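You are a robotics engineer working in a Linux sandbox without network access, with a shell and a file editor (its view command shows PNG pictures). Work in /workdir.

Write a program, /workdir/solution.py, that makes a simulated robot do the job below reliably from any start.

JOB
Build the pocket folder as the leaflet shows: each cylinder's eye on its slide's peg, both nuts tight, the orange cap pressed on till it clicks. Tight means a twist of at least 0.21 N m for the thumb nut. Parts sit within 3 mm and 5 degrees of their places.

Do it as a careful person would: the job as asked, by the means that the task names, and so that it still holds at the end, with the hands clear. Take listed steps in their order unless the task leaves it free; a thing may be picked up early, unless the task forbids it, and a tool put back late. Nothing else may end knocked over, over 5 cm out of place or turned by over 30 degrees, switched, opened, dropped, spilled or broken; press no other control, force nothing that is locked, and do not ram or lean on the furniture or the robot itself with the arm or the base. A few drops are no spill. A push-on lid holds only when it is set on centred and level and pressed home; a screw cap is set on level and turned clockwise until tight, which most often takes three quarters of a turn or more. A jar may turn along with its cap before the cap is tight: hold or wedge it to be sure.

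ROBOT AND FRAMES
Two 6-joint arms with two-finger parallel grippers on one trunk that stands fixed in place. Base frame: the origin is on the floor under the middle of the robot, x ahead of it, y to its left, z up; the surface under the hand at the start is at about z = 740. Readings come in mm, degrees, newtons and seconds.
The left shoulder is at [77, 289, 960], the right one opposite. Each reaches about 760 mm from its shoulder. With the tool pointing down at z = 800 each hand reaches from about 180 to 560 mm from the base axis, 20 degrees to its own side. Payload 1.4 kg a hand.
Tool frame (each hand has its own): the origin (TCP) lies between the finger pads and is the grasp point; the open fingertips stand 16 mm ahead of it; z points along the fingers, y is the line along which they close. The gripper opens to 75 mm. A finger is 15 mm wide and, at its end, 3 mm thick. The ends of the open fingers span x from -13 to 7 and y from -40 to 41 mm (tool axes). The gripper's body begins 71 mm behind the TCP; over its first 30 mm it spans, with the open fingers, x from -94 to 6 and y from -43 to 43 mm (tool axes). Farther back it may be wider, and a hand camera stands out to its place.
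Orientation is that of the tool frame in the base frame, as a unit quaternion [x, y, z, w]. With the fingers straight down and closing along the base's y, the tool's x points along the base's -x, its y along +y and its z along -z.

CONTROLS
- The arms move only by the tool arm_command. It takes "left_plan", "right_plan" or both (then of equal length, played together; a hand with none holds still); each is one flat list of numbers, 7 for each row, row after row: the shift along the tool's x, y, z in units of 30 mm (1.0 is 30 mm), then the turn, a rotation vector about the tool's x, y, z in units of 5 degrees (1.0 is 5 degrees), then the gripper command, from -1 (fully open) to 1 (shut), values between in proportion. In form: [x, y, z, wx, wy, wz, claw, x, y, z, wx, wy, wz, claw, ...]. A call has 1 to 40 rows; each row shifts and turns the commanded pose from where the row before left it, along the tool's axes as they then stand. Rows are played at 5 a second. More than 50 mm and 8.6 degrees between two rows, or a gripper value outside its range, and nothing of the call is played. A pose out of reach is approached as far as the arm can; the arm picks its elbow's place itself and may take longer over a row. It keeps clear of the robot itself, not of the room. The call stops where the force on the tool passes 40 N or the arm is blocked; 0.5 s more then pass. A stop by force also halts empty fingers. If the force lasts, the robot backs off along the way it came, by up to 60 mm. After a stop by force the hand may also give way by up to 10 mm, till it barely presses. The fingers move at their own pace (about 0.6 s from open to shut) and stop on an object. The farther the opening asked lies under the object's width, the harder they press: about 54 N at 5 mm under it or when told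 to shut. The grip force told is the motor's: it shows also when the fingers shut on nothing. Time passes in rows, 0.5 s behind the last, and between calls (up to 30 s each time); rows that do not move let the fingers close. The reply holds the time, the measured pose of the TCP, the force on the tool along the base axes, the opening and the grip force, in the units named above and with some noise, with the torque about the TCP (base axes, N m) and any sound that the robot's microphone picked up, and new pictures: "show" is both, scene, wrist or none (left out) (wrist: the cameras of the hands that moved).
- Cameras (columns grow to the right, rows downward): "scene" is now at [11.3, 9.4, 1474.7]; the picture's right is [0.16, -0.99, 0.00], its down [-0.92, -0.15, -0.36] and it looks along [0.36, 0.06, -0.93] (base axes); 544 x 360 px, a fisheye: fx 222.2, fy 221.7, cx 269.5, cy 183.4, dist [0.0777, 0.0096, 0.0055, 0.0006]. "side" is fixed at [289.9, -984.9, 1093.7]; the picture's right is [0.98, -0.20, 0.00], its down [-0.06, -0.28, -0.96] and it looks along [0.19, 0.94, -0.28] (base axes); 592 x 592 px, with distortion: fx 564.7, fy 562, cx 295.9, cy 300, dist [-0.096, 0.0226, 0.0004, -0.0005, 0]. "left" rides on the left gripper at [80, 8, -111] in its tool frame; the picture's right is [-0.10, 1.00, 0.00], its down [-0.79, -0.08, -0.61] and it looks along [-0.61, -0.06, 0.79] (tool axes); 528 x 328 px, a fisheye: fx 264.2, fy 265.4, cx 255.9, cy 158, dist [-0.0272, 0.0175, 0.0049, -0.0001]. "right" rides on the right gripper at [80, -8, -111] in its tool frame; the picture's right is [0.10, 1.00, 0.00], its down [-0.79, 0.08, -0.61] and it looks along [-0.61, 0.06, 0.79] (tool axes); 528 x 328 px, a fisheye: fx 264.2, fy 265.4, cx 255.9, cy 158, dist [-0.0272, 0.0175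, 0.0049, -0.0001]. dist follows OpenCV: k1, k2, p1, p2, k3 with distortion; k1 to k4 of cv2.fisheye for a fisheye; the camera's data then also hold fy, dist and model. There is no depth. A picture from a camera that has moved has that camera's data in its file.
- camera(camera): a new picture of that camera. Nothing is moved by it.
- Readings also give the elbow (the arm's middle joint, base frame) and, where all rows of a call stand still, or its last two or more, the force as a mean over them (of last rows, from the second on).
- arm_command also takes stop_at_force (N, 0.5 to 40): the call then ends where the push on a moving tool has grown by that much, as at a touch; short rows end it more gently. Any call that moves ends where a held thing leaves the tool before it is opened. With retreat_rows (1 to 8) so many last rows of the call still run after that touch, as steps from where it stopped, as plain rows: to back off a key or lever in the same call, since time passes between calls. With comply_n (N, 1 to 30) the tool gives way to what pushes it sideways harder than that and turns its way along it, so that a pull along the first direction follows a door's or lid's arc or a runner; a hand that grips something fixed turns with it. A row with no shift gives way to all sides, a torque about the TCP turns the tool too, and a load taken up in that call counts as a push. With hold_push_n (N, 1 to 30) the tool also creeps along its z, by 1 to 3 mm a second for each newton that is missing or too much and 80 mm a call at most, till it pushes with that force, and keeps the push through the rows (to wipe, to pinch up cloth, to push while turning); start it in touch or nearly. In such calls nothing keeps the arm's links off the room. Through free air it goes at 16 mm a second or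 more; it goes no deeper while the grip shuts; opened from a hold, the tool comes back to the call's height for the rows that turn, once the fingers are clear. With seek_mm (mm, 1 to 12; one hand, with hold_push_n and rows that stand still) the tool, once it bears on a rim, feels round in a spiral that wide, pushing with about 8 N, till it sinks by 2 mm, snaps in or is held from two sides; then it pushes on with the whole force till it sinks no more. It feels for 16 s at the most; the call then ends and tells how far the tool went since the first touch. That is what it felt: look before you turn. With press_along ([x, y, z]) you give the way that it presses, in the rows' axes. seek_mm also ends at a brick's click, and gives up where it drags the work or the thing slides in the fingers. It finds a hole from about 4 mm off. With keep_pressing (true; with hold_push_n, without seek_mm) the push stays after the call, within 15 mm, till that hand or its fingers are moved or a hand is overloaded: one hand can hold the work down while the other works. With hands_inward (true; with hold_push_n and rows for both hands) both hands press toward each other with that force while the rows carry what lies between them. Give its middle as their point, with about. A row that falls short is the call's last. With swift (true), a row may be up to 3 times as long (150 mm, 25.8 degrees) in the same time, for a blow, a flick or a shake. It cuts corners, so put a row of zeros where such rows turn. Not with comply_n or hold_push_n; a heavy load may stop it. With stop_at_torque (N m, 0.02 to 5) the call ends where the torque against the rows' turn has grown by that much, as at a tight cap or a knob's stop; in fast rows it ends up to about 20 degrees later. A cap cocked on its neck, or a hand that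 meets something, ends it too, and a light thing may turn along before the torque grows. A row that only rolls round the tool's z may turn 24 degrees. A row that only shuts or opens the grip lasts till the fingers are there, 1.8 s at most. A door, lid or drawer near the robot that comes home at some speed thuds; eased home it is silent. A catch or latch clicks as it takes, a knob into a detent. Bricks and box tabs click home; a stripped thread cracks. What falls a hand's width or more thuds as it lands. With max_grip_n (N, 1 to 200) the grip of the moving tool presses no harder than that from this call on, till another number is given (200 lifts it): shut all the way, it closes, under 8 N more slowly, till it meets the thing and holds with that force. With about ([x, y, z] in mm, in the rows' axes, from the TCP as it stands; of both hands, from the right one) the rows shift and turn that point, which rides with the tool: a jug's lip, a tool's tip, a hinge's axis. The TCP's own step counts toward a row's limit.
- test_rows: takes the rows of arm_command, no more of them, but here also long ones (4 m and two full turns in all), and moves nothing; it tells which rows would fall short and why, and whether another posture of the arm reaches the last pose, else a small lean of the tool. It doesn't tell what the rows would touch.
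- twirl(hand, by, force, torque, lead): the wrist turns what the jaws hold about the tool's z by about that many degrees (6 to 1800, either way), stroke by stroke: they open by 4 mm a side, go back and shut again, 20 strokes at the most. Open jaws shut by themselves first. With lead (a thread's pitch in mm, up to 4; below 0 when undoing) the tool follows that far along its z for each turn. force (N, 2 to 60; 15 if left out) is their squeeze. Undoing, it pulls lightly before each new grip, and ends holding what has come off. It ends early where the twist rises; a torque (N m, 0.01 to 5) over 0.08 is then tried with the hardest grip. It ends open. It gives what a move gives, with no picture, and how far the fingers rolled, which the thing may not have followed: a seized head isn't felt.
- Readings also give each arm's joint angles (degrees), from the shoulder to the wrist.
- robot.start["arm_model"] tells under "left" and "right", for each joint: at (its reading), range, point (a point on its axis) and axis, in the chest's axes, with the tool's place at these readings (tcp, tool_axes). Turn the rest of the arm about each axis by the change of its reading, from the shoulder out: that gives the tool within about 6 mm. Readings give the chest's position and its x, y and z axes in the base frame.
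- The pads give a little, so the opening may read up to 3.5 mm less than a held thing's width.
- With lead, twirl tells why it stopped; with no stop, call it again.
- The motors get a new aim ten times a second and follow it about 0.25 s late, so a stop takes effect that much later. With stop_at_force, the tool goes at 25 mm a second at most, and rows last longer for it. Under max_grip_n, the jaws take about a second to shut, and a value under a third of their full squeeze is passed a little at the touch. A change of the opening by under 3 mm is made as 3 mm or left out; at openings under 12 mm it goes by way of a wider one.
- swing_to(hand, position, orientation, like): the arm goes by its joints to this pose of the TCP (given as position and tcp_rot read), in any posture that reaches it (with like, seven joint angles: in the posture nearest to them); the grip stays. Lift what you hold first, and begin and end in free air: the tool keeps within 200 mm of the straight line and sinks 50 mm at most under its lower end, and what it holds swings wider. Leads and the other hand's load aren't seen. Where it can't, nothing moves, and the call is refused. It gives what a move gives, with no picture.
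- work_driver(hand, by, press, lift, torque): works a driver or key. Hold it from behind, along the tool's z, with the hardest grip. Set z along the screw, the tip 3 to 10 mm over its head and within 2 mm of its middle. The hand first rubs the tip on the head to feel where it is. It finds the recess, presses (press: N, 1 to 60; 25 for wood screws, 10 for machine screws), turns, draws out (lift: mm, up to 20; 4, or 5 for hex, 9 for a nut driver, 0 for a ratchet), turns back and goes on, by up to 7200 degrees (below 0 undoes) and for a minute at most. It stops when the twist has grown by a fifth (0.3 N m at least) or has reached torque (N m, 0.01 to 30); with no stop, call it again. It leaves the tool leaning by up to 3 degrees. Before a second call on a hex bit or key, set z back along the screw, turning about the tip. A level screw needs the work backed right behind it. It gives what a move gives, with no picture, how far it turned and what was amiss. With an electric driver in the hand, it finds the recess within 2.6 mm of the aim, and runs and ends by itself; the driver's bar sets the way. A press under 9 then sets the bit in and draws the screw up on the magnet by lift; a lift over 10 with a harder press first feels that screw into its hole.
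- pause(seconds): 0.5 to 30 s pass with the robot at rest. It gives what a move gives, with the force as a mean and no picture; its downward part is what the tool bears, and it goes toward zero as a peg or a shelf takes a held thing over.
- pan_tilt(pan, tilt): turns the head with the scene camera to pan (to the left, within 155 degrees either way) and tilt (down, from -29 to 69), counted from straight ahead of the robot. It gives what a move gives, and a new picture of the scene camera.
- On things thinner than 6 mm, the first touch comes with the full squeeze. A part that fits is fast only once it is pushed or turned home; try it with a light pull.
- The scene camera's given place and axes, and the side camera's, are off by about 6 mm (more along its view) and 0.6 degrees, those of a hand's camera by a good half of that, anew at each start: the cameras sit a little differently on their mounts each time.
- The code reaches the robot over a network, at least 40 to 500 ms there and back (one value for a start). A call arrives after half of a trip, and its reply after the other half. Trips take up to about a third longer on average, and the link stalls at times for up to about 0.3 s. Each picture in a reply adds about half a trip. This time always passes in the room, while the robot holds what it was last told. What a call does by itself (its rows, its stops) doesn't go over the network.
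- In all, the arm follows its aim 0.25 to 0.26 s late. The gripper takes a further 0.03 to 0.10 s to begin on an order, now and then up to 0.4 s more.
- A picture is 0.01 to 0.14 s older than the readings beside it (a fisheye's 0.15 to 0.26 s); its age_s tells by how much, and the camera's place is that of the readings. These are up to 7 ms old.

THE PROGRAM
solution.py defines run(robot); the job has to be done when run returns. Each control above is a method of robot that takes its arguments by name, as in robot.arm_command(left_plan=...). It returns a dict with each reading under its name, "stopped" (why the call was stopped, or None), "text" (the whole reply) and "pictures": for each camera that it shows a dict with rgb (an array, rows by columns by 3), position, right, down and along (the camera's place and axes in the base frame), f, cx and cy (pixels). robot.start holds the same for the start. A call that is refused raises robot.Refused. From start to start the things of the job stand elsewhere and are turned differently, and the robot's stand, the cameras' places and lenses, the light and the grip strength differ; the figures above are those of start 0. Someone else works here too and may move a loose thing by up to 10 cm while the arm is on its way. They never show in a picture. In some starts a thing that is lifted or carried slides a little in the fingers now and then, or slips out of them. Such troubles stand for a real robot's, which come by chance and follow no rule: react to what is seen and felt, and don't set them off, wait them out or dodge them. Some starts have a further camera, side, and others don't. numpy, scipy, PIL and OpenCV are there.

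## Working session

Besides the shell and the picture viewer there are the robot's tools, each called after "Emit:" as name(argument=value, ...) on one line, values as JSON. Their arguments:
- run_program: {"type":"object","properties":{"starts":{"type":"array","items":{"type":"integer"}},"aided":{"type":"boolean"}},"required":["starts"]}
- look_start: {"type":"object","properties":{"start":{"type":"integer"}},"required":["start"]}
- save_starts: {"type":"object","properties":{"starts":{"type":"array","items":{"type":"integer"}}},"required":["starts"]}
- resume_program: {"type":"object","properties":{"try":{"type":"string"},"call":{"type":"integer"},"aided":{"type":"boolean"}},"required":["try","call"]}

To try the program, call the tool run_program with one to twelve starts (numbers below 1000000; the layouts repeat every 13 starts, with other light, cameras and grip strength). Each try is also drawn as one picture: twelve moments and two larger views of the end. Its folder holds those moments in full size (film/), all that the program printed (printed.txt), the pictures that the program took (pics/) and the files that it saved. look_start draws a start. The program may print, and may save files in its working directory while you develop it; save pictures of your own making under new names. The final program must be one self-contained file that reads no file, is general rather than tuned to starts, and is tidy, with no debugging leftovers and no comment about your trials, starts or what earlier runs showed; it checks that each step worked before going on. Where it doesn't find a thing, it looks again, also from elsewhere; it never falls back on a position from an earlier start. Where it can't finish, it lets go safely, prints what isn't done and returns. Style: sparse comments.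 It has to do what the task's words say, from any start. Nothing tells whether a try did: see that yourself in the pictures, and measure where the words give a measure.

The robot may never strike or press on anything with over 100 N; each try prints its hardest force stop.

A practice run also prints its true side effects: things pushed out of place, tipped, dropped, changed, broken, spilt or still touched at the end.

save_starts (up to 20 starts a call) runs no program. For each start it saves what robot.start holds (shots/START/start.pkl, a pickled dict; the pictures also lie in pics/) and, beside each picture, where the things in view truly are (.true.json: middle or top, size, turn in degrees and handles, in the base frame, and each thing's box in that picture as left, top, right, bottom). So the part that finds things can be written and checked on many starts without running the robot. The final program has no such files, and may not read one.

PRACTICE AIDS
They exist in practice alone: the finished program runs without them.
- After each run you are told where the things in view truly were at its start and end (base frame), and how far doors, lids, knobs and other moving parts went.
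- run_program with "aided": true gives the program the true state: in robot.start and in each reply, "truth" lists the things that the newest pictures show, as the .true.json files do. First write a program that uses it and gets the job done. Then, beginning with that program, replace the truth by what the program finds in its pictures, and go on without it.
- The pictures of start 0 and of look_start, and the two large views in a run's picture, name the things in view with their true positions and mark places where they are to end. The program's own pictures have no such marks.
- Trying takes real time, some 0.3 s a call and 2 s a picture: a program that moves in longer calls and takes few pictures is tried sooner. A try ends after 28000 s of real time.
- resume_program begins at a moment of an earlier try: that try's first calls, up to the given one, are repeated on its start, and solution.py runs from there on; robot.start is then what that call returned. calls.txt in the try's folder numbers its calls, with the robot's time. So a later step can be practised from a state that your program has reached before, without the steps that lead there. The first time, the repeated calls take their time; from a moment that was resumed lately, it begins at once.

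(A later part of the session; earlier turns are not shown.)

```bash
cd /workdir; sed -n 1,300p src/g_job.py
```

```text
# ---------------------------------------------------------------- the job

SLIDE_SEATS = [post @ shift(CYLINDER_EYE - CYLINDER_HOLE - SLIDE_PEG) for post in POSTS]
# The leaflet's steps: the seats on the plate, the height over them at which a part meets its pins, and where on the part.
STEPS = {
    "template": ([planar(-41.7, 0, 0, -90)], 8.3, [(38, -46), (-38, -46)]),
    "long slide": (SLIDE_SEATS[:2], 5.6, [(-8, 0), (24, 0)]),
    "short slide": (SLIDE_SEATS[2:], 5.6, [(-8, 0), (24, 0)]),
    "cylinder": ([post @ shift(-CYLINDER_HOLE) for post in POSTS], 19.4, [(CYLINDER_HOLE, 0), (CYLINDER_EYE, 0)]),
    "sleeve": ([shift(x, y) for x, y in STUDS], STUD_TOP, [(0, 0)]),
    "bar": ([planar(STUDS[0][0], 0, 21.4, 90)], STUD_TOP - 21.4, [(98, 0), (-98, 0)]),
    "nut": ([shift(x, y, 32) for x, y in STUDS], STUD_TOP - 32, [(0, 0)]),
    "cap": ([shift(*KNOB)], 9.5, [(0, 0)]),
}
NUT_OPENING, THREAD = 44, 6.0
# Where to aim, in turn, when a part that looks lined up stands on its pin.
SEARCH = [(0, 0), (0, 0)] + [(r * np.cos(a), r * np.sin(a)) for r, a in zip(np.linspace(0.7, 1.8, 10), np.arange(10) * 2.4)]
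# Views over the table: azimuth and distance from the shoulder, height, lean, roll.
SURVEY = [(-30, 400, 900, 0, 0), (-45, 430, 880, 10, 40), (-12, 450, 880, 10, -35), (-45, 220, 950, -5, 0),
          (25, 220, 950, -5, 0), (0, 430, 890, 5, 0), (30, 430, 890, 5, 0)]
FAR_SURVEY = [(azimuth, 560, 850, 25, 0) for azimuth in (-30, -10, 10, 30)]


def polar(arm, azimuth, distance, z, lean, roll):
    return planar(60, 300 * arm.side, z, arm.side * azimuth) @ shift(distance) @ pointing(0, lean, arm.side * roll)


def home(arm):
    return polar(arm, 40, 310, 950, 0, 0)


def variants(kind, pose):
    return pose @ turn(2, np.arange(0, 360, 10 if kind in ROUND else 180 if kind == "bar" else 360))


class Job:
    def __init__(self, robot):
        self.robot = robot
        self.arms = [Arm(robot, name) for name in SIDE]
        self.plate, self.leaflet, self.parts, self.busy, self.last_seen = None, None, [], None, {}
        self.todo, self.tight = {kind: list(step[0]) for kind, step in STEPS.items()}, 0

    def scene(self, but=None):
        return [t for t in [self.plate, self.leaflet] + self.parts if t and t is not but]

    def loose(self, kind=None):
        return [p for p in self.parts if p.seat is None and kind in (None, p.kind)]

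    def forget(self, part):
        if part in self.parts:
            dbg(' gone', part.kind, part.middle)  #D
            self.parts.remove(part)
            self.last_seen[part.kind] = part.middle

    # ------------------------------------------------------------ seeing

    def look(self, arm, doubts=None):
        """Takes a picture, corrects the arm's place and the doubted things, and tells which of them showed."""
        view, camera_doubt = arm.picture()
        doubts = dict(doubts or {})
        if arm.held:
            arm.held.pose = arm.pose @ arm.hold
            doubts.setdefault(arm.held, arm.slip_doubt(1.5))
        guess, before = view.pose, {t: t.pose for t in doubts}
        view.support = {}
        for widen in 1, 1, 9:
            view.pose = guess
            for thing, pose in before.items():
                thing.pose = pose
            cov, support = fit(view, camera_doubt * widen, [self.plate], doubts, self.scene(), arm.held)
            view.support.update(support)
            bad = [t for t, (share, weight) in support.items() if share < 0.5 and weight > (60 if t is self.plate else 0)]
            if not bad:
                break
            if self.plate not in bad:
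                doubts = {t: doubt for t, doubt in doubts.items() if t not in bad}
        if self.plate not in bad:
            arm.learn(view.pose, cov[:6, :6])
        view.shown = [t for t in doubts if t not in bad and view.support[t][1] > 10 and self.plate not in bad]
        for thing, pose in before.items():
            if thing not in view.shown:
                thing.pose = arm.pose @ arm.hold if thing is arm.held else pose
        if arm.held:
            arm.hold = inv(arm.pose) @ arm.held.pose
        logview(self, arm, view, guess, before)  #D
        return view

    def scan(self, arm):
        """Brings the loose parts in view up to date: refines them, forgets those that are gone and adds new ones."""
        near = [p for p in self.loose() if p is not arm.held and arm.faces(p)]
        view = self.look(arm, {p: flat_doubt(p, 6, 5) for p in near})
        sure = [p for p in view.shown if p.quality > 0.5 and view.support[p][0] > 0.65]
        for part in near:
            share, weight = view.support[part]
            if part not in sure and share < 0.65 and weight > 20 and view.share(part) > 0.6:
                part.quality *= 0.5 if share > 0.5 else 0
        known = [t for t in self.scene(self.plate) if t in sure or t not in self.loose() or t is arm.held]
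        for new in spot(view, self.plate, known):
            rivals = [p for p in self.parts if clearance(new, [p], 3.0) < 1]
            if all(p.seat is None and p.quality < new.quality for p in rivals):
                dbg(' new', new.kind, new.middle, round(new.quality, 2), [(p.kind, round(p.quality, 2)) for p in rivals])  #D
                self.parts = [p for p in self.parts if p not in rivals] + [new]
        self.parts = [gauged(view, p, self.scene()) if p in sure else p for p in self.parts]
        for part in self.loose():
            if part.quality <= 0.2:
                self.forget(part)
        return view

    def find_fixture(self):
        for arm in self.arms:
            arm.swing(home(arm))
        for pan, tilt_down in (0, 58), (0, 48), (20, 55), (-20, 55), (0, 66):
            view = View(self.robot.pan_tilt(pan=pan, tilt=tilt_down)["pictures"]["scene"])
            self.plate = find_plate(view)
            self.leaflet = self.plate and find_leaflet(view, self.plate)
            if self.leaflet:
                return
        if not self.plate:
            raise Trouble("the base plate was not found")

    def missing(self, kinds):
        return [kind for kind in kinds if sum(p.quality > 0.35 for p in self.loose(kind)) < len(self.todo[kind])]

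    def survey(self, views, turn_by=0, wanted=None):
        """Scans the table with each hand's camera; with kinds wanted, only till none of them is missing."""
        for arm in sorted(self.arms, key=lambda arm: arm is not self.busy):
            for azimuth, *rest in views:
                if wanted and not self.missing(wanted):
                    return
                T = polar(arm, azimuth + turn_by, *rest)
                if hand_room(arm, T, 75, self.scene()) >= 12:
                    self.go(arm, T, 75)
                    self.scan(arm)

    def look_at(self, place, turn_by):
        """Scans a place from above."""
        arm = min(self.arms, key=lambda arm: norm(outward(arm, place)) - 100 * (arm is self.busy))
        out = outward(arm, place)
        poses = np.array([shift(*(place - unit(out) * short)[:2], TABLE + 100) @ pointing(bearing(out) + turn_by, lean)
                          for short in range(30, 240, 30) for lean in (0, 10, 20, 30)])
        costs = reach_cost(arm, poses, 0) + tilt(poses @ FLIP) / 10 + norm(poses[:, :3, 3] - place, axis=1) / 30
        _, best = cheapest(costs, lambda i: room_cost(arm, poses[i], 75, self.scene(), 12))
        if best:
            self.go(arm, poses[best], 75)
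            self.scan(arm)

    def search(self, kind):
        """Looks for a part where one was last seen, and then all over the table."""
        place = self.last_seen.pop(kind, None)
        for turn_by in (0, 60, -60) if place is not None else ():
            if self.missing([kind]):
                self.look_at(place, turn_by)
        if not self.loose(kind):
            self.survey(SURVEY + FAR_SURVEY, np.random.uniform(-10, 10), [kind])
        if not self.loose(kind):
            raise Trouble("no %s was found" % kind)

    # ------------------------------------------------------------ moving

    def go(self, arm, T, opening=None):
        """Takes the hand through free air to a pose, after sending the other arm home."""
        if self.busy not in (None, arm):
            self.go(self.busy, home(self.busy))
        self.busy = arm
        if not arm.synced:
            arm.swing(arm.place_of(arm.raised(arm.q, 15), 0))
        via = route(arm, T, self.scene(arm.held), opening)
        if opening is not None and opening > arm.opening + 2:
            arm.move(T, via)
            arm.open(opening)
        else:
            arm.grip = arm.grip if opening is None else 1 - opening / 37.5
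            arm.move(T, via)

    def choices(self, part, poses, rise, gap, least, elbow):
        """For each arm, the cost of each grasp at each of the part's poses, and a test for room round the hand."""
        G, widths, costs = grasps(part.kind)
        scene, rooms = self.scene(part), {}

        def room(arm, pose, i):
            key = arm.name, (pose @ G[i]).round(2).tobytes()
            if key not in rooms:
                rooms[key] = room_cost(arm, pose @ G[i], widths[i] + gap, scene, least)
            return rooms[key]

        strains = np.array([reach_cost(arm, poses[:, None] @ G, rise, elbow) for arm in self.arms])
        return costs / 2 + strains, lambda a, k, i: room(self.arms[a], poses[k], i)

    def plan(self, part, goals):
        """Cost, arm, grasp, width and goal of the best carry to one of the goals, else to a free spot to grasp anew from."""
        G, widths, _ = grasps(part.kind)
        picks, pick_room = self.choices(part, part.pose[None], 30, 14, 3, 28)
        places, place_room = self.choices(part, goals, STEPS[part.kind][1] + 10, 8, 1.5, 38)
        change = np.array([0.0 if arm is self.busy else 0.3 for arm in self.arms])[:, None, None]

        def hand(a, k, i):
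            return self.arms[a], G[i], widths[i]

        cost, best = cheapest(picks + places + change, lambda a, k, i: pick_room(a, 0, i) + place_room(a, k, i))
        options = [(cost, hand(*best), goals[best[1]], True)] if best else []
        if cost > 15:
            (pick_cost, first), (place_cost, last) = cheapest(picks, pick_room), cheapest(places, place_room)
            if first and last:
                cost, goal = free_spot(part, self.scene(part), [hand(*first), hand(*last)])
                if goal is None:
                    cost, goal = free_spot(part.at(shift(330, 0, TABLE)), self.scene(part), [hand(*first)])
                options.append((pick_cost + place_cost + cost + 6, hand(*first), goal, False))
        return min(options + [(np.inf, None, None, False)], key=lambda option: option[0])

    def drag_nearer(self, part):
        """Draws a part that no grasp reaches toward the robot under the back of a finger."""
        arm, opening, T, drag = plan_drag(self.arms, part, self.scene(part))
        dbg('DRAG', part.kind, part.middle, arm.name, opening, tilt(T @ FLIP).round(), arm.joints_for(T).round(), drag, (inv(T) @ part.pose)[:3, 3])  #D
        planned, touch, tips = part.pose, inv(part.pose) @ T, np.array([PAD + [0, k * opening / 2, 0] for k in (1, -1)])
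        self.go(arm, shift(z=35) @ T, opening)
        if not self.still_there(arm, part, planned):
            return
        for attempt in range(4):
            arm.poise(part.pose @ touch, 14, tips, 1.2)
            if part not in self.look(arm, {part: flat_doubt(part, 2.5, 3)}).shown:
                return arm.rise(25)
            dbg(' over', round(arm.landing_miss(part.pose @ touch, tips), 1), untwist(inv(part.pose @ touch) @ arm.pose), truth(arm.reply, part.kind))  #D
            if arm.landing_miss(part.pose @ touch, tips) < 1.8:
                break
        force = 2 + WEIGHT[part.kind]
        arm.dip((arm.pose - part.pose @ touch)[2, 3] + 1)
        arm.press(force)
        start, place = arm.pose, part.pose
        dbg(' pressed', err(arm.pose, part.pose @ touch), arm.reply[arm.name + '_contact_force'], truth(arm.reply, part.kind))  #D
        for share in np.linspace(0, 1, int(norm(drag) / 14) + 1)[1:]:
            arm.play(arm.aims(arm.reachable((shift(*drag * share) @ start)[None]), force), 0.3)
            moved = (arm.pose - start)[:3, 3]
            dbg(' dragged', err(arm.pose, start), arm.reply[arm.name + '_contact_force'], truth(arm.reply, part.kind))  #D
            if moved[2] < -8:
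                break
            part.pose = shift(*moved[:2]) @ place
        arm.rise(45)
        self.scan(arm)

    def still_there(self, arm, part, planned):
        """Tells whether a close look finds the part about where it was planned for."""
        if part not in self.scan(arm).shown:
            part.quality *= 0.6
            return False
        return part in self.parts and np.abs(untwist(inv(planned) @ part.pose)).max() < 14

    def pick(self, arm, part, grasp, width):
        """Takes the part up; False if it is no longer where it was seen."""
        scene = self.scene(part)
        opening = next((width + gap for gap in (26, 20) if hand_room(arm, part.pose @ grasp, width + gap, scene) > 6), width + 14)
        self.go(arm, shift(z=45) @ part.pose @ grasp, opening)
        if not self.still_there(arm, part, part.pose) or hand_room(arm, part.pose @ grasp, opening, self.scene(part), (0, 15)) < 1.5:
            return False
        for attempt in range(4):
            arm.hover(shift(z=22) @ part.pose @ grasp)
            arm.glide(shift(z=1) @ part.pose @ grasp)
            if part not in self.look(arm, {part: flat_doubt(part, 2.5, 3)}).shown:
                arm.rise(45)
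                return False
            miss = untwist(inv(part.pose @ grasp) @ arm.pose)
            height = (arm.pose - part.pose @ grasp)[2, 3]
            dbg(' down', miss, height)  #D
            if np.abs(miss[:2]).max() < 3.5 + attempt and height > -2 - attempt:
                if height > 1.5:
                    arm.dip(height - 0.5)
                break
            arm.rise(25)
        arm.shut()
        part.pose = shift(*arm.pose[:3, 1] * (inv(arm.pose) @ part.pose @ grasp)[1, 3] * [-1, -1, 0]) @ part.pose
        self.look(arm, {part: flat_doubt(part, 2, 2)})
        dbg(' shut', arm.opening, untwist(inv(part.pose @ grasp) @ arm.pose))  #D
        if abs(arm.opening - width + 1.5) > 3.5:
            arm.let_go(opening)
            return False
        arm.held, arm.hold, arm.width = part, inv(arm.pose) @ part.pose, width
        arm.rise(30)
        return True

    def check_hold(self, arm):
        """Finds the part between the fingers, where it may have slid."""
        if arm.opening > arm.width - 6:
            for scale in 0.5, 3, 9:
                before = arm.hold
                view = self.look(arm, {arm.held: arm.slip_doubt(scale)})
                if arm.held in view.shown and np.abs(untwist(inv(before) @ arm.hold)).max() < 2 * scale:
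                    return
        raise Trouble("the %s slipped in the fingers" % arm.held.kind)

    def release(self, arm):
        part = arm.held
        part.pose, arm.held = arm.pose @ arm.hold, None
        scene = self.scene(part)
        arm.let_go(next((arm.width + gap for gap in (22, 15) if hand_room(arm, arm.pose, arm.width + gap, scene, (0, 15)) > 3), arm.width + 9))

    def put_down(self, arm, pose):
        part = arm.held
        self.go(arm, shift(z=35) @ pose @ inv(arm.hold))
        self.look(arm, {part: arm.slip_doubt(4)})
        arm.hover(shift(z=15) @ pose @ inv(arm.hold))
        arm.glide(shift(z=-6) @ pose @ inv(arm.hold))
```

```bash
cd /workdir; sed -n 300,600p src/g_job.py; cat src/h_run.py; cat dev/rec.py dev/full.py dev/mk.sh dev/res.sh dev/sum.py dev/lib.py dev/sv.py dev/tx.py
```

```text
        arm.glide(shift(z=-6) @ pose @ inv(arm.hold))
        self.release(arm)
        part.pose = planar(*part.pose[:2, 3], pose[2, 3], bearing(part.pose[:3, 0]))

    def recover(self):
        """Leaves the working hand empty and in free air after something went wrong."""
        arm = self.busy
        part = arm.held
        if part and arm.opening > arm.width - 6:
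            arm.relax()
            arm.rise(max(DECK + 55 - (arm.pose @ arm.hold)[2, 3], 5))
            part.pose = arm.pose @ arm.hold
            _, pose = free_spot(part, self.scene(part), [(arm, inv(arm.hold), arm.width)])
            if pose is None:
                raise Trouble("there is no place to put the %s down" % part.kind)
            return self.put_down(arm, pose)
        if part:
            part.pose, arm.held = arm.pose @ arm.hold, None
            self.forget(part)
        arm.let_go(arm.opening + (12 if arm.grip == 1 else 0))

    # ------------------------------------------------------------ fitting

    def line_up(self, arm, pose, pins):
        """Hovers with the held part about to land on the pose, as a picture confirms."""
        for attempt in range(5):
            arm.poise(pose @ inv(arm.hold), 9, carry(arm.hold, pins), 0.45)
            self.check_hold(arm)
            dbg(' lined', round(arm.landing_miss(pose @ inv(arm.hold), carry(arm.hold, pins)), 2), untwist(inv(pose) @ arm.held.pose))  #D
            if arm.landing_miss(pose @ inv(arm.hold), carry(arm.hold, pins)) < 0.7 + 0.1 * attempt:
                return

    def insert(self, arm, seat):
        """Lowers the held part over its pins, and aims anew while it stands on them."""
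        part = arm.held
        _, entry, pins = STEPS[part.kind]
        pins = np.c_[pins, np.zeros(len(pins))]
        rest, sliding = THREAD if part.kind == "nut" else 0, "slide" in part.kind

        def misses():
            return carry(arm.pose @ arm.hold, pins) - carry(seat, pins)

        def height():
            return misses()[:, 2].mean()

        self.go(arm, shift(z=entry + 28) @ seat @ inv(arm.hold))
        arm.arrive(arm.reachable(shift(z=entry + 16) @ seat @ inv(arm.hold)), 0.9)
        self.check_hold(arm)
        offsets = list(SEARCH)
        for attempt in range(len(SEARCH)):
            if hand_room(arm, seat @ inv(arm.hold), arm.width + 4, self.scene(part)) < 0.1:
                raise Trouble("the %s sits badly in the fingers" % part.kind)
            self.line_up(arm, shift(*offsets[0], entry) @ seat, pins)
            if not arm.dip(height() - entry + 4):
                dbg(' stands', untwist(inv(seat) @ arm.pose @ arm.hold))  #D
                arm.press(5)
            for shake in 1, 2, 3, None:
                last = entry + 1
                while rest + 1 < height() < last - 3:
                    last = height()
                    dbg(' down', untwist(inv(seat) @ arm.pose @ arm.hold))  #D
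                    arm.glide(shift(z=max(last - 12, rest - 2)) @ seat @ inv(arm.hold))
                arm.press(5)
                self.check_hold(arm)
                dbg(' touch', np.round(offsets[0], 1), untwist(inv(seat) @ part.pose), arm.reply[arm.name + '_contact_force'])  #D
                entered = misses()[:, 2].max() < entry - 3 and norm(misses()[:, :2], axis=1).max() < 2
                if sliding or not shake or not entered or misses()[:, 2].max() < rest + 2.5:
                    break
                arm.wiggle(3, 2 + shake)
            if misses()[:, 2].max() < rest + 3.2 and norm(misses()[:, :2], axis=1).max() < 3:
                if not sliding or abs(misses().mean(0) @ seat[:3, 0]) < 0.8 + 0.1 * attempt:
                    return
            else:
                del offsets[0]
            arm.relax()
            arm.rise(entry + 8 - height())
        raise Trouble("the %s would not go on" % part.kind)

    def snap_on(self, arm):
        """Presses the held cap home; tells whether it clicked."""
        for force in range(9, 34, 4):
            arm.press(force)
            dbg(' press', force, arm.reply[arm.name + '_contact_force'])  #D
            if arm.clicked:
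                break
        for share in 0.5, 0.1:
            arm.press(force * share)
        return arm.clicked

    # ------------------------------------------------------------ nuts

    def plan_stroke(self, nut):
        """The arm and the tool poses, in the nut's frame, of a long and easy clockwise stroke."""
        options = []
        for arm in self.arms:
            out = bearing(outward(arm, nut.middle)) - bearing(nut.pose[:3, 0])
            for lean in range(15, 46, 5):
                for half in range(32, 89, 8):
                    stroke = pinch(0, 0, 4, out + np.arange(half, -half - 1, -8), lean)
                    options.append((arm, stroke, 320 / half + (lean / 20) ** 2 + reach_cost(arm, nut.pose @ stroke, 0, 36).max() / 2))

        def room(i):
            return max(room_cost(options[i][0], T, NUT_OPENING, self.scene(nut), 1) for T in nut.pose @ options[i][1][::2]) / 4

        _, best = cheapest(np.array([cost for *_, cost in options]), room)
        if not best:
            raise Trouble("a nut cannot be turned where it is")
        dbg('STROKE', options[best[0]][0].name, len(options[best[0]][1]) * 8 - 8, tilt(options[best[0]][1][0] @ FLIP))  #D
        return options[best[0]][:2]

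    def nut_height(self, arm, nut):
        self.look(arm, {nut: sigmas(0, 0, 2, 0, 0, 0)})
        return (nut.pose - nut.seat)[2, 3]

    def straddle(self, arm, nut, grasp):
        self.go(arm, shift(z=30) @ nut.pose @ grasp, NUT_OPENING)
        self.nut_height(arm, nut)
        for attempt in range(4):
            arm.hover(shift(z=18) @ nut.pose @ grasp)
            arm.glide(nut.pose @ grasp)
            self.nut_height(arm, nut)
            dbg(' straddle', untwist(inv(nut.pose @ grasp) @ arm.pose))  #D
            if norm((arm.pose - nut.pose @ grasp)[:3, 3]) < 3 + attempt / 2:
                return
            arm.rise(20)
        raise Trouble("the fingers would not settle round a nut")

    def run_down(self, arm, nut, stroke):
        """Turns the nut with a light grip, stroke by stroke, till it resists; returns the twist read in free strokes."""
        trim, heights, twists = np.zeros(6), [], [0.1]
        while len(heights) < 8 or heights[-1] < heights[-8] - 0.5:
            path = arm.reachable(nut.pose @ stroke)
            arm.grip = 1.0
            try:
                arm.play([arm.aim] + arm.aims(path[1:], 2), 1.4, max_grip_n=20, stop_at_torque=0.2)
            except Trouble:
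                dbg(' stopped', arm.reply[arm.name + '_ft_torque'], truth(arm.reply, 'nut'))  #D
                break
            twists.append(arm.torque[2])
            dbg(' turned', arm.reply[arm.name + '_ft_torque'], arm.opening, untwist(inv(nut.pose @ stroke[-1]) @ arm.pose).round(1), truth(arm.reply, 'nut'))  #D
            if not heights:
                self.look(arm)
            arm.grip = 1 - NUT_OPENING / 37.5
            back = np.array(arm.aims(path[-2::-1])) + trim * np.linspace(0, 1, len(path) - 1)[:, None]
            arm.play([arm.aim] + list(back), 1.4)
            trim += 0.6 * np.clip(path[0] - arm.q, -1, 1)
            heights.append(self.nut_height(arm, nut))
            dbg(' back', round(heights[-1], 1), untwist(inv(nut.pose @ stroke[0]) @ arm.pose).round(1))  #D
            if norm((arm.pose - nut.pose @ stroke[0])[:3, 3]) > 5.5:
                arm.rise(20)
                self.straddle(arm, nut, stroke[0])
        return np.clip(np.median(twists), 0.05, 0.25)

    def twist_tight(self, arm, nut, friction):
        """Turns the nut on in small steps with a firm grip; returns the twist that it bore."""
        arm.relax()
        arm.shut()
        start, twists, borne = arm.pose, [0.0], 0.0
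        for angle in np.arange(2, 45, 1.5):
            arm.play([arm.idle(arm.joints_for(nut.pose @ turn(2, -angle) @ inv(nut.pose) @ start, arm.slack))], still=2)
            dbg(' twist', angle, arm.torque, (arm.aim - arm.q).round(1), truth(arm.reply, 'nut'))  #D
            twists.append(arm.torque[2] - friction)
            borne = max(borne, min(twists[-2:]))
            if borne > 0.37:
                break
        return borne if abs(arm.opening - 26.5) < 3 else 0.0

    def tighten(self, nut):
        nut.pose = shift(z=np.clip((nut.pose - nut.seat)[2, 3], 0, THREAD + 1)) @ nut.seat
        arm, stroke = self.plan_stroke(nut)
        self.straddle(arm, nut, stroke[0])
        friction = self.run_down(arm, nut, stroke)
        arm.let_go(NUT_OPENING)
        if self.nut_height(arm, nut) < 1.5:
            self.straddle(arm, nut, stroke[len(stroke) // 2 - 3])
            borne = self.twist_tight(arm, nut, friction)
            arm.let_go(NUT_OPENING)
            if self.nut_height(arm, nut) < 1.5 and borne > 0.3:
                print("Nut tight at about %.2f N m." % borne)
                self.tight += 1
                return True
        raise Trouble("a nut is not yet tight")

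    # ------------------------------------------------------------ the steps

    def seat_for(self, kind, seat):
        """The seat in the base frame; a cylinder's is shared out between its post and the peg of its slide."""
        seat = self.plate.pose @ seat
        if kind == "cylinder":
            pegs = [carry(inv(seat) @ p.pose, np.array([[SLIDE_PEG, 0, 0]]))[0] for p in self.parts if "slide" in p.kind]
            x, y, _ = np.clip(min((peg - [CYLINDER_EYE, 0, 0] for peg in pegs), key=norm), -1.2, 1.2)
            seat = seat @ planar(CYLINDER_HOLE + x / 3, 0, 0, np.degrees(y / (CYLINDER_EYE - CYLINDER_HOLE))) @ shift(-CYLINDER_HOLE)
        return seat

    def advance(self, kind):
        """Brings a part of the kind a step nearer to a free seat, or onto it."""
        seats = self.todo[kind]
        if not self.loose(kind) or self.missing([kind]) and kind in self.last_seen:
            self.search(kind)
        goals = np.vstack([variants(kind, self.seat_for(kind, seat)) for seat in seats])
        plans = [self.plan(part, goals) + (part,) for part in sorted(self.loose(kind), key=lambda p: -p.quality)[:len(seats)]]
        cost, hand, goal, direct, part = min(plans, key=lambda plan: plan[0])
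        if not hand:
            return self.drag_nearer(part)
        arm, grasp, width = hand
        dbg('PLAN', kind, part.middle, round(cost, 1), arm.name, direct, tilt(grasp @ FLIP).round(), width, arm.joints_for(part.pose @ grasp).round(), arm.joints_for(goal @ grasp).round())  #D
        if not self.pick(arm, part, grasp, width):
            return
        if not direct:
            return self.put_down(arm, goal)
        arm.clicked = False
        self.insert(arm, goal)
        clicked = kind != "cap" or self.snap_on(arm)
        self.release(arm)
        part.pose = shift(z=THREAD if kind == "nut" else 0) @ goal
        expected = part.pose
        shown = any(part in self.look(arm, {part: sigmas(k, k, k, k, k, 0 if kind in ROUND else k)}).shown for k in (1.5, 4))
        miss = untwist(inv(expected) @ part.pose)
        dbg('SEATED', kind, shown, clicked, miss, truth(arm.reply, kind))  #D
        if not shown:
            self.forget(part)
        if not (shown and clicked and norm(miss[:3]) < 2.8 and norm(miss[3:]) < 4.5):
            raise Trouble("the %s is not home" % kind)
        part.seat = goal
        del seats[int(np.argmin([norm((self.plate.pose @ seat - goal)[:3, 3]) for seat in seats]))]
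        return True

    def persist(self, step, *arguments):
        """Repeats a step till it is done, and recovers from what goes wrong in it."""
        failures = 0
        for attempt in range(25):
            try:
                if step(*arguments):
                    return
            except Trouble as trouble:
                print("Trying again: %s." % trouble)
                failures += 1
                self.recover()
                if failures > 6:
                    raise
        raise Trouble("a step made no headway")

    def build(self):
        self.find_fixture()
        self.survey(SURVEY)
        self.survey(FAR_SURVEY + SURVEY, 8, list(STEPS))
        self.carry_on()

    def carry_on(self):
        for kind, seats in self.todo.items():
            while seats:
                checkpoint(self, 'before', kind=kind)  #D
                if kind == STOP[0]: return  #D
                self.persist(self.advance, kind)
            for nut in [p for p in self.parts if p.kind == kind == "nut" and p.seat is not None]:
                checkpoint(self, 'tighten', kind=kind)  #D
                self.persist(self.tighten, nut)

    def undone(self):
        return ["%d x %s" % (len(seats), kind) for kind, seats in self.todo.items() if seats] + ["tightening the nuts"] * (self.tight < 2)

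    def withdraw(self):
        """Leaves the hands empty and clear of the work."""
        for attempt in range(3 if self.busy else 0):
            try:
                if self.busy.held or attempt:
                    self.recover()
                return self.go(self.busy, home(self.busy))
            except Trouble as trouble:
                print("While withdrawing: %s." % trouble)


def run(robot):
    job = Job(robot)
    try:
        job.build()
        print("The pocket folder is built.")
    except Trouble as trouble:
        print("Stopped: %s. Not done: %s." % (trouble, ", ".join(job.undone())))
    job.withdraw()
import pickle, time, os, glob
np.set_printoptions(precision=2, suppress=True, linewidth=200)
class Rec:
    def __init__(s, robot, base=0): s.r=robot; s.start=robot.start; s.Refused=robot.Refused; s.log=[('start',{},robot.start)]; s.base=base; s.clock=0
    def __getattr__(s, n):
        if n.startswith('__'): raise AttributeError(n)
        def f(**k):
            t0=time.time(); r=getattr(s.r,n)(**k); TIMES.append((n,time.time()-t0,r.get('clock',0)-s.clock,time.time())); s.log.append((n,k,r)); s.clock=r.get('clock',s.clock)
            extra=[l for l in r.get('text','').split('\n') if l and not l.startswith(('left_','right_','chest','head','clock','truth')) and n not in('camera','pan_tilt')]
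            if r.get('stopped') or any(w in l for l in extra for w in ('sound','heard','click','thud','short by')): dbg('  !!',s.base+len(s.log)-1,n,r.get('stopped'),[l[:120] for l in extra if 'joints allow' not in l and not l.startswith('stopped')])
            return r
        return f
KIND={'pocket template':'template','long folding slide':'long slide','short folding slide':'short slide','air cylinder':'cylinder','bridge bar':'bar','spacer sleeve':'sleeve','thumb nut':'nut','size coding cap':'cap'}
VIEWS=[]; REC=[None]; STOP=[None]; TIMES=[]
_print=print
def dbg(*a):
    with open('dbg.txt','a') as f: _print(*a,file=f)
def print(*a):
    dbg(*a); _print(*a)
def logview(job,arm,v,guess,before):
    R=REC[0]
    VIEWS.append(dict(i=len(R.log)-1,h=arm.name,pose=v.pose,guess=guess,free=np.packbits(v.free),things=[(t.kind,t.pose,v.support.get(t)) for t in job.scene()]))
    dbg(f'   look {len(VIEWS)-1} #{R.base+len(R.log)-1} {R.clock:.0f}s',arm.name[0],untwist(inv(guess)@v.pose).round(1),*[f'{t.kind[:3]}{"" if t in v.shown or t is job.plate else "?"}:{a:.2f}/{b:.0f}' for t,(a,b) in v.support.items() if b>0],
          *[untwist(inv(inv(guess)@b)@inv(v.pose)@t.pose).round(1) for t,b in before.items() if t is arm.held])
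def checkpoint(job,name,**k):
    R=REC[0]; n=R.base+len(R.log)-1
    job.robot=None
    for a in job.arms: a.robot=None; a.reply={x:y for x,y in a.reply.items() if x!='pictures'}
    def th(t): return t and dict(vars(t),shape=None)
    things=job.scene()
    ref=lambda t: things.index(t) if t in things else None
    D=dict(things=[th(t) for t in things],job={x:y for x,y in vars(job).items() if x not in('arms','plate','leaflet','parts','busy')},busy=job.busy and job.busy.name,
           arms=[dict(vars(a),held=ref(a.held)) for a in job.arms],name=name,k=k,clock=R.clock)
    pickle.dump(D,open(f'cp_{n}.pkl','wb')); dbg(f'CHECKPOINT {n} {name} {k.get("kind")} {R.clock:.0f}s')
    job.robot=R
    for a in job.arms: a.robot=R
def restore(path,robot):
    D=pickle.load(open(path,'rb')); R=REC[0]=Rec(robot,int(path.split('_')[-1][:-4])); job=Job(R); things=[]
    for d in D['things']:
        t=Thing(d['kind'],d['pose']); vars(t).update({x:y for x,y in d.items() if x!='shape'}); things.append(t)
    vars(job).update(D['job']); job.robot=R
    job.plate,job.leaflet,job.parts=things[0],things[1],things[2:]
    for a,d in zip(job.arms,D['arms']):
        vars(a).update(d); a.robot=R; a.held=None if d['held'] is None else things[d['held']]
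    job.busy={a.name:a for a in job.arms}.get(D['busy'])
    return job,D['k']
def err(A,B): return np.r_[A[:3,3]-B[:3,3],untwist(A@inv(B))[3:]]
def truth(r,kind):
    at=[np.array(r[h+'_position']) for h in SIDE]
    return [(*map(int,t['centre']),int(t['yaw']),t['tilt']) for t in r.get('truth',[]) if KIND.get(t['name'])==kind and min(norm(a-t['centre']) for a in at)<90]
def save(): pickle.dump((REC[0].log,VIEWS,TIMES),open('log.pkl','wb'))
_run=run
def run(robot):
    REC[0]=Rec(robot)
    try: _run(REC[0])
    finally: save()
#!/bin/sh
cd /workdir && cat src/[a-y]_*.py dev/rec.py "$@" > solution.py && python3 -c "import ast;ast.parse(open('solution.py').read())"
#!/bin/sh
# res.sh RUN CALL [STOP]
cd /workdir; d=$(ls -d runs/$1*| head -n1)
cat > dev/_res.py <<F
def run(robot):
    job,k=restore('/workdir/$d/cp_$2.pkl',robot); STOP[0]='$3'
    try: job.carry_on()
    finally: save()
F
dev/mk.sh dev/_res.py; echo $d; date
import sys,glob,re
for d in sorted(glob.glob(f'/workdir/runs/{sys.argv[1]}*')):
    print(d); row=None
    for l in open(d+'/dbg.txt'):
        l=l.replace('np.float64','')
        if l.startswith('PLAN'):
            if row: print('  ',row)
            m=re.match(r'PLAN (.*?) \[.*?\] (\S+) (\w)\w+ (\w+) (\S+) (\S+) \[.*?\] \[(.*)\]',l); row=f"{m[1]:12s}{m[3]} {'' if m[4]=='True' else '*'}lean{float(m[5]):.0f} w{m[6]} q[{' '.join(x.rstrip('.') for x in m[7].split())}] "
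        elif row is not None:
            if l.startswith(' down') and l.count('] ')==1: row+='d'
            elif l.startswith(' lined'): row+='l'
            elif l.startswith(' touch'): row+='T'
            elif l.startswith('SEATED'): row+=' ok' if 'True True' in l else ' NO'
            elif l.startswith('Trying'): row+=' !'+l[14:50].strip()
            elif l.startswith('DRAG'): row+=' DRAG'
            elif l.startswith(' gone'): row+=' gone'
            elif l.startswith('CHECKPOINT'): row+=' #%s %s'%(l.split()[1],l.split()[-1])
    print('  ',row)
import glob,os,pickle,sys,time
os.environ['OMP_NUM_THREADS']='1'
dbg=lambda *a: None
exec(''.join(open(f).read() for f in sorted(glob.glob('/workdir/src/[a-y]_*.py'))))
np.set_printoptions(precision=2,suppress=True,linewidth=180)
KIND={'pocket template':'template','long folding slide':'long slide','short folding slide':'short slide','air cylinder':'cylinder','bridge bar':'bar','spacer sleeve':'sleeve','thumb nut':'nut','size coding cap':'cap'}
def draw(view,things,sc=2,flip=True,mask=False):
    im=cv2.resize(view.rgb[...,::-1],None,fx=sc,fy=sc,interpolation=cv2.INTER_CUBIC)
    for t in things:
        for u,v in view.outline(t,things)[1]:
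            cv2.circle(im,(int(((u+.5)*sc-.5)*16),int(((v+.5)*sc-.5)*16)),10,(255,0,255),-1,cv2.LINE_AA,4)
    if mask:
        m=cv2.resize(view.free.astype(np.uint8),None,fx=sc,fy=sc,interpolation=cv2.INTER_NEAREST)
        im[cv2.morphologyEx(m,cv2.MORPH_GRADIENT,np.ones((2,2)))>0]=(0,255,255)
    return im[::-1,::-1].copy() if flip else im
def sheet(ims,cols,name='a'):
    H=max(i.shape[0] for i in ims); W=max(i.shape[1] for i in ims)
    M=np.zeros((H*((len(ims)+cols-1)//cols),W*cols,3),np.uint8)
    for k,im in enumerate(ims): M[k//cols*H:k//cols*H+im.shape[0],k%cols*W:k%cols*W+im.shape[1]]=im
    cv2.imwrite(f'/workdir/v/{name}.png',M)
def readT(r,h):
    T=shift(*r[h+'_position']); T[:3,:3]=Rotation.from_quat(r[h+'_tcp_rot']).as_matrix(); return T
from lib import *
def load(run=None):
    d=sorted(glob.glob(f'/workdir/runs/{run or ""}*/log.pkl'))[-1]; return pickle.load(open(d,'rb'))[:2]
def getview(L,V,k):
    d=V[k]; v=View(L[d['i']][2]['pictures'][d['h']]); v.pose=d['pose']; v.free&=np.unpackbits(d['free']).reshape(v.free.shape)>0
    return v,[Thing(kind,pose) for kind,pose,_ in d['things']]
if __name__=='__main__':
    run,mode,ks=sys.argv[1],sys.argv[2],list(map(int,sys.argv[3:])); L,V=load(run if run!='-' else None); ims=[]
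    for k in ks:
        v,th=getview(L,V,k)
        if 'r' in mode: th=[]
        im=draw(v,th,3.5)[330:930,630:1230] if 'z' in mode else draw(v,th,1.8 if len(ks)<=4 else 1.2)
        im=im.copy(); cv2.putText(im,str(k),(5,20),0,.7,(0,255,255),2); ims.append(im)
    sheet(ims,3 if 'z' in mode or len(ks)>4 else 2)
from sv import *
L,V=load(sys.argv[1])
for i in map(int,sys.argv[2:]):
    n,k,r=L[i]; h='left' if 'left_plan' in k or k.get('hand')=='left' or k.get('camera')=='left' else 'right'
    print(i,n,h,{a:(len(b)//7 if 'plan' in a else b) for a,b in k.items()},r[h+'_position'],r[h+'_joint angles'],r[h+'_grip_width'],r[h+'_finger_force'],r[h+'_contact_force'])
    for l in r['text'].split('\n'):
        if l and not l.startswith(('left_','right_','chest','head','clock','truth')) and n!='camera': print('    ',l[:600])
```

```bash
cd /workdir; python3 dev/sum.py 024; tail -30 runs/024_start4/dbg.txt | cut -c1-260
```

```text
/workdir/runs/024_start1
   template    l lean0 w15.0 q[21 56 70 55 90 22] dllT ok #61 115s
   long slide  l lean0 w42.3 q[32 65 51 64 89 33] 
   long slide  l lean0 w42.3 q[32 65 51 64 89 32] dlTlTlTlTlT ok #126 209s
   long slide  l lean55 w42.3 q[16 30 149 -52 103 10] ddllT ok #165 280s
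   short slide l lean10 w42.3 q[16 63 55 56 82 -47] d
   short slide l lean15 w42.3 q[15 59 63 49 78 -48] d
   short slide l lean15 w42.3 q[15 59 63 49 78 -48] dllTlllTllTllTlTlT ok #290 482s
   short slide l lean15 w21.5 q[24 63 55 47 89 -1] dlTlTlT ok #332 550s
   cylinder    l lean0 w29.6 q[9 39 101 41 90 -80] dllT ok #360 598s
   cylinder    r lean5 w29.6 q[38 60 61 57 85 -50] dlT ok #387 646s
   cylinder    l *lean0 w29.6 q[31 28 125 28 89 92] d
   cylinder    l lean25 w29.6 q[13 62 59 41 105 37] dlT ok #428 729s
   cylinder    r *lean20 w29.6 q[17 32 116 31 69 -82] d
   cylinder    l lean35 w29.6 q[24 60 67 20 89 -0] dlT ok #471 815s
   sleeve      l lean5 w18.0 q[17 49 85 47 95 -92] dlTlT ok #508 884s
   sleeve      l lean20 w18.0 q[31 55 70 35 87 -7] dlT ok #538 937s
   bar         r lean50 w23.8 q[36 66 55 24 51 -40] dlT ok #568 993s
   nut         r lean50 w27.2 q[47 55 71 30 133 58]  gonedllT ok #598 1053s
   nut         r lean55 w27.2 q[50 69 52 4 89 1] dllTllTlllTllTllTllTllT ok #728 1282s #803 1540s #872 1781s
   cap         l lean0 w19.6 q[48 51 79 50 89 -91] dllTllTlTlTTllTlTTlTlTlTTlTlTlT !the cap would not go on.
   cap         l lean0 w19.6 q[48 56 70 55 89 -62] dlT ok
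/workdir/runs/024_start2
   template    r lean40 w15.0 q[30 31 125 -13 108 24]  !the right arm fell short: out of rea
   template    r lean40 w15.0 q[30 31 125 -13 108 25] d !the right arm fell short: stopped in gone !no template was found.
   template    r lean35 w15.0 q[29 32 120 -5 105 25]  !the right arm fell short: out of rea
   template    r lean35 w15.0 q[29 32 120 -5 105 25]  !the right arm fell short: out of rea
   template    r lean35 w15.0 q[29 32 120 -5 105 25]  !the right arm fell short: out of rea
   template    r lean35 w15.0 q[29 32 120 -5 105 25]  !the right arm fell short: out of rea
/workdir/runs/024_start3
   template    l lean25 w15.0 q[37 61 60 39 102 33] dllT ok #67 123s
   long slide  l lean10 w42.3 q[26 59 62 50 91 24]  !the left arm fell short: out of reac
   long slide  l lean10 w42.3 q[26 59 62 50 91 24] dlTllT ok #118 205s
   long slide  l lean50 w21.5 q[35 64 64 17 48 -44] dlT ok #144 252s
   short slide l lean40 w42.3 q[22 64 59 25 62 -37] dlTlllllTl !the left arm fell short: stopped in gone
   short slide l *lean0 w42.3 q[3 24 133 24 87 52] d
   short slide r lean35 w42.3 q[21 63 58 30 69 -37]  gone
   short slide r lean55 w42.3 q[16 56 84 -5 55 -31] ddllTlllT !the short slide sits badly in the fi
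/workdir/runs/024_start4
   template    l lean10 w15.0 q[26 61 58 52 96 28] dlT ok #63 124s
   long slide  l lean10 w42.3 q[16 50 79 41 94 18] dlT ok #88 166s
   long slide  l *lean40 w21.5 q[26 25 134 25 51 -93] d
   long slide  r lean20 w42.3 q[34 60 62 43 98 28] dllT ok #149 297s
   short slide l lean30 w42.3 q[15 63 56 39 69 -43]  gonedlTllTlllTlllTllTllTllT ok #316 608s
   short slide l *lean55 w42.3 q[-4 29 139 18 37 -95] d
   short slide r lean50 w42.3 q[26 68 58 13 59 -31] dlTllTllT ok #405 782s
   cylinder    r lean15 w29.6 q[27 59 62 54 74 -67] ddlT ok #435 834s
   cylinder    l lean5 w29.6 q[13 48 83 47 86 -75] dlT ok #463 886s
   cylinder    l lean45 w39.7 q[6 67 54 31 54 -47] dllT ok #501 958s
   cylinder    r *lean40 w29.6 q[1 28 129 16 49 -80]  gone
   cylinder    r *lean35 w29.6 q[4 27 128 17 54 -78] d
   cylinder    l lean45 w29.6 q[27 69 53 12 92 4] dddlT ok #571 1099s
   sleeve      r lean30 w18.0 q[28 59 64 29 82 -14] dlTTTTllTlTllTllTllTllTllTlllTllT ok #812 1546s
   sleeve      l lean50 w18.0 q[21 40 113 -19 114 24] 
   sleeve      l lean50 w18.0 q[26 47 94 13 135 58] ddlllT ok #868 1655s
   bar         r *lean0 w23.8 q[3 29 126 28 88 59] d
   bar         l lean40 w23.8 q[17 59 62 45 53 -66] dlT ok #923 1757s
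   nut         r lean30 w27.2 q[30 57 61 34 93 5] dlTllTllTlllTllTllTlTlTllTlTlTlllT !the nut would not go on.
   nut         r lean30 w27.2 q[30 57 61 34 93 5] dlTllTllTlTlTllTlTlTllTlTTTT ok #1386 2578s DRAG
   nut         r lean55 w27.2 q[44 70 49 7 92 -1] dlllTlTllTllTlllTlllTlTlTlTlllTllTllT !the nut would not go on.
   nut         l lean5 w27.2 q[21 57 61 61 96 -96] dllTllTTTTlTTTTllTlTTTTlTTTTllTlTTTTllTlTlTTTTlT !the nut would not go on.
/workdir/runs/024_start5
   template    l lean5 w15.0 q[25 68 46 65 91 24] dllT ok #62 110s
   long slide  l lean10 w42.3 q[15 53 74 46 92 14] dlT ok #86 149s DRAG DRAG !the long slide is out of reach. !the long slide is out of reach. !the long slide is out of reach. !the long slide is out of reach. !the long slide is out of reach. !the long slide is out of reach. !the long slide is out of reach.
/workdir/runs/024_start6
   template    l lean25 w15.0 q[38 62 58 40 107 40] dlT ok #59 105s
   long slide  l lean10 w42.3 q[27 60 61 50 96 32] dlTlTllT ok #107 169s DRAG
   long slide  l lean50 w21.5 q[35 63 65 17 53 -38] dlT ok !the long slide is not home. !the long slide is out of reach. !the long slide is out of reach. !the long slide is out of reach. !the long slide is out of reach. !the long slide is out of reach. !the long slide is out of reach.
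   look 347 #1880 3495s l [ 0.3  0.5 -0.7  0.1  0.1  0.1] pla:0.85/230 nut:0.93/66 [-0.   0.   0.1  0.   0.  -0. ]
 touch [-0.7 -1.4] [-1.46  1.75 10.24  0.26  0.2  -0.27] [-3.9, 2.7, 6.4]
    poise 0.67 [ 0.04 -0.15 -0.07  0.2  -0.04 -0.03]
    poise 0.22 [ 0.01  0.13  0.23 -0.2  -0.04  0.1 ]
   look 348 #1885 3503s l [-0.3 -0.3  0.5 -0.  -0.1 -0. ] pla:0.87/227 nut:0.89/66 [ 0.  -0.   0.  -0.  -0.1  0. ]
 lined 0.36 [ 0.64 -3.16 10.63 -1.18 -0.24 -0.09]
 down [ 1.35  1.56 11.04  0.6  -0.01 -0.15]
   look 349 #1889 3508s l [ 0.7  1.4 -0.2  0.  -0.   0.1] pla:0.87/225 nut:0.89/66 [-0.  -0.   0.  -0.   0.1  0. ]
 touch [1.6 0.6] [ 1.59  1.08 10.71  0.35 -0.53  0.25] [2.9, -1.1, 7.6]
 down [ 2.28  1.21 11.36  0.36 -0.81  0.22]
   look 350 #1893 3514s l [ 0.4  0.6  0.2  0.  -0.1  0.1] pla:0.87/225 nut:0.91/66 [-0.  0. -0. -0.  0. -0.]
 touch [1.6 0.6] [ 1.71  0.8  10.75  0.38 -0.83 -0.19] [0.0, -0.2, 9.2]
 down [ 1.96  0.99 11.26  0.61 -1.18 -0.6 ]
   look 351 #1897 3521s l [0.2 0.3 0.  0.  0.  0. ] pla:0.86/225 nut:0.88/66 [ 0. -0.  0. -0.  0. -0.]
 touch [1.6 0.6] [ 1.6   0.69 10.74  0.38 -1.04 -0.15] [-5.1, 2.2, 6.6]
 down [ 1.57  0.95 11.39  0.66 -1.54 -0.44]
   look 352 #1901 3528s l [-0.9 -1.2 -0.5  0.   0.  -0.2] pla:0.86/225 nut:0.93/66 [-0. -0. -0. -0. -0. -0.]
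 touch [1.6 0.6] [ 1.77  1.24 10.88  0.58 -1.47 -0.32] [5.1, -3.2, 8.2]
    poise 0.7 [ 0.08  0.18  0.18  0.01  0.1  -0.16]
    poise 0.22 [-0.02  0.03 -0.13  0.06 -0.1   0.17]
   look 353 #1906 3536s l [-0.4 -0.9  0.3 -0.1  0.1 -0.1] pla:0.89/223 nut:0.93/66 [ 0. -0. -0. -0.  0. -0.]
 lined 0.59 [ 0.85 -2.51  8.19 -1.06 -0.1  -0.07]
 down [ 0.07  3.1  10.64  0.32  0.07 -0.09]
   look 354 #1910 3541s l [ 0.3  0.8 -0.8  0.   0.1  0.1] pla:0.86/225 nut:0.91/66 [-0. -0.  0. -0. -0.  0.]
 touch [-1.7  0.7] [ 0.49  2.63 10.6   0.71  0.15 -0.  ] [-6.6, 4.2, 6.8]
Trying again: the nut would not go on.
Stopped: the left arm refused a move (row 2 steps farther than a row can; nothing moved). Not done: 1 x nut, 1 x cap, tightening the nuts.
While withdrawing: the left arm refused a move (row 2 steps farther than a row can; nothing moved).
While withdrawing: the left arm refused a move (row 2 steps farther than a row can; nothing moved).
While withdrawing: the left arm refused a move (row 3 steps farther than a row can; nothing moved).
```

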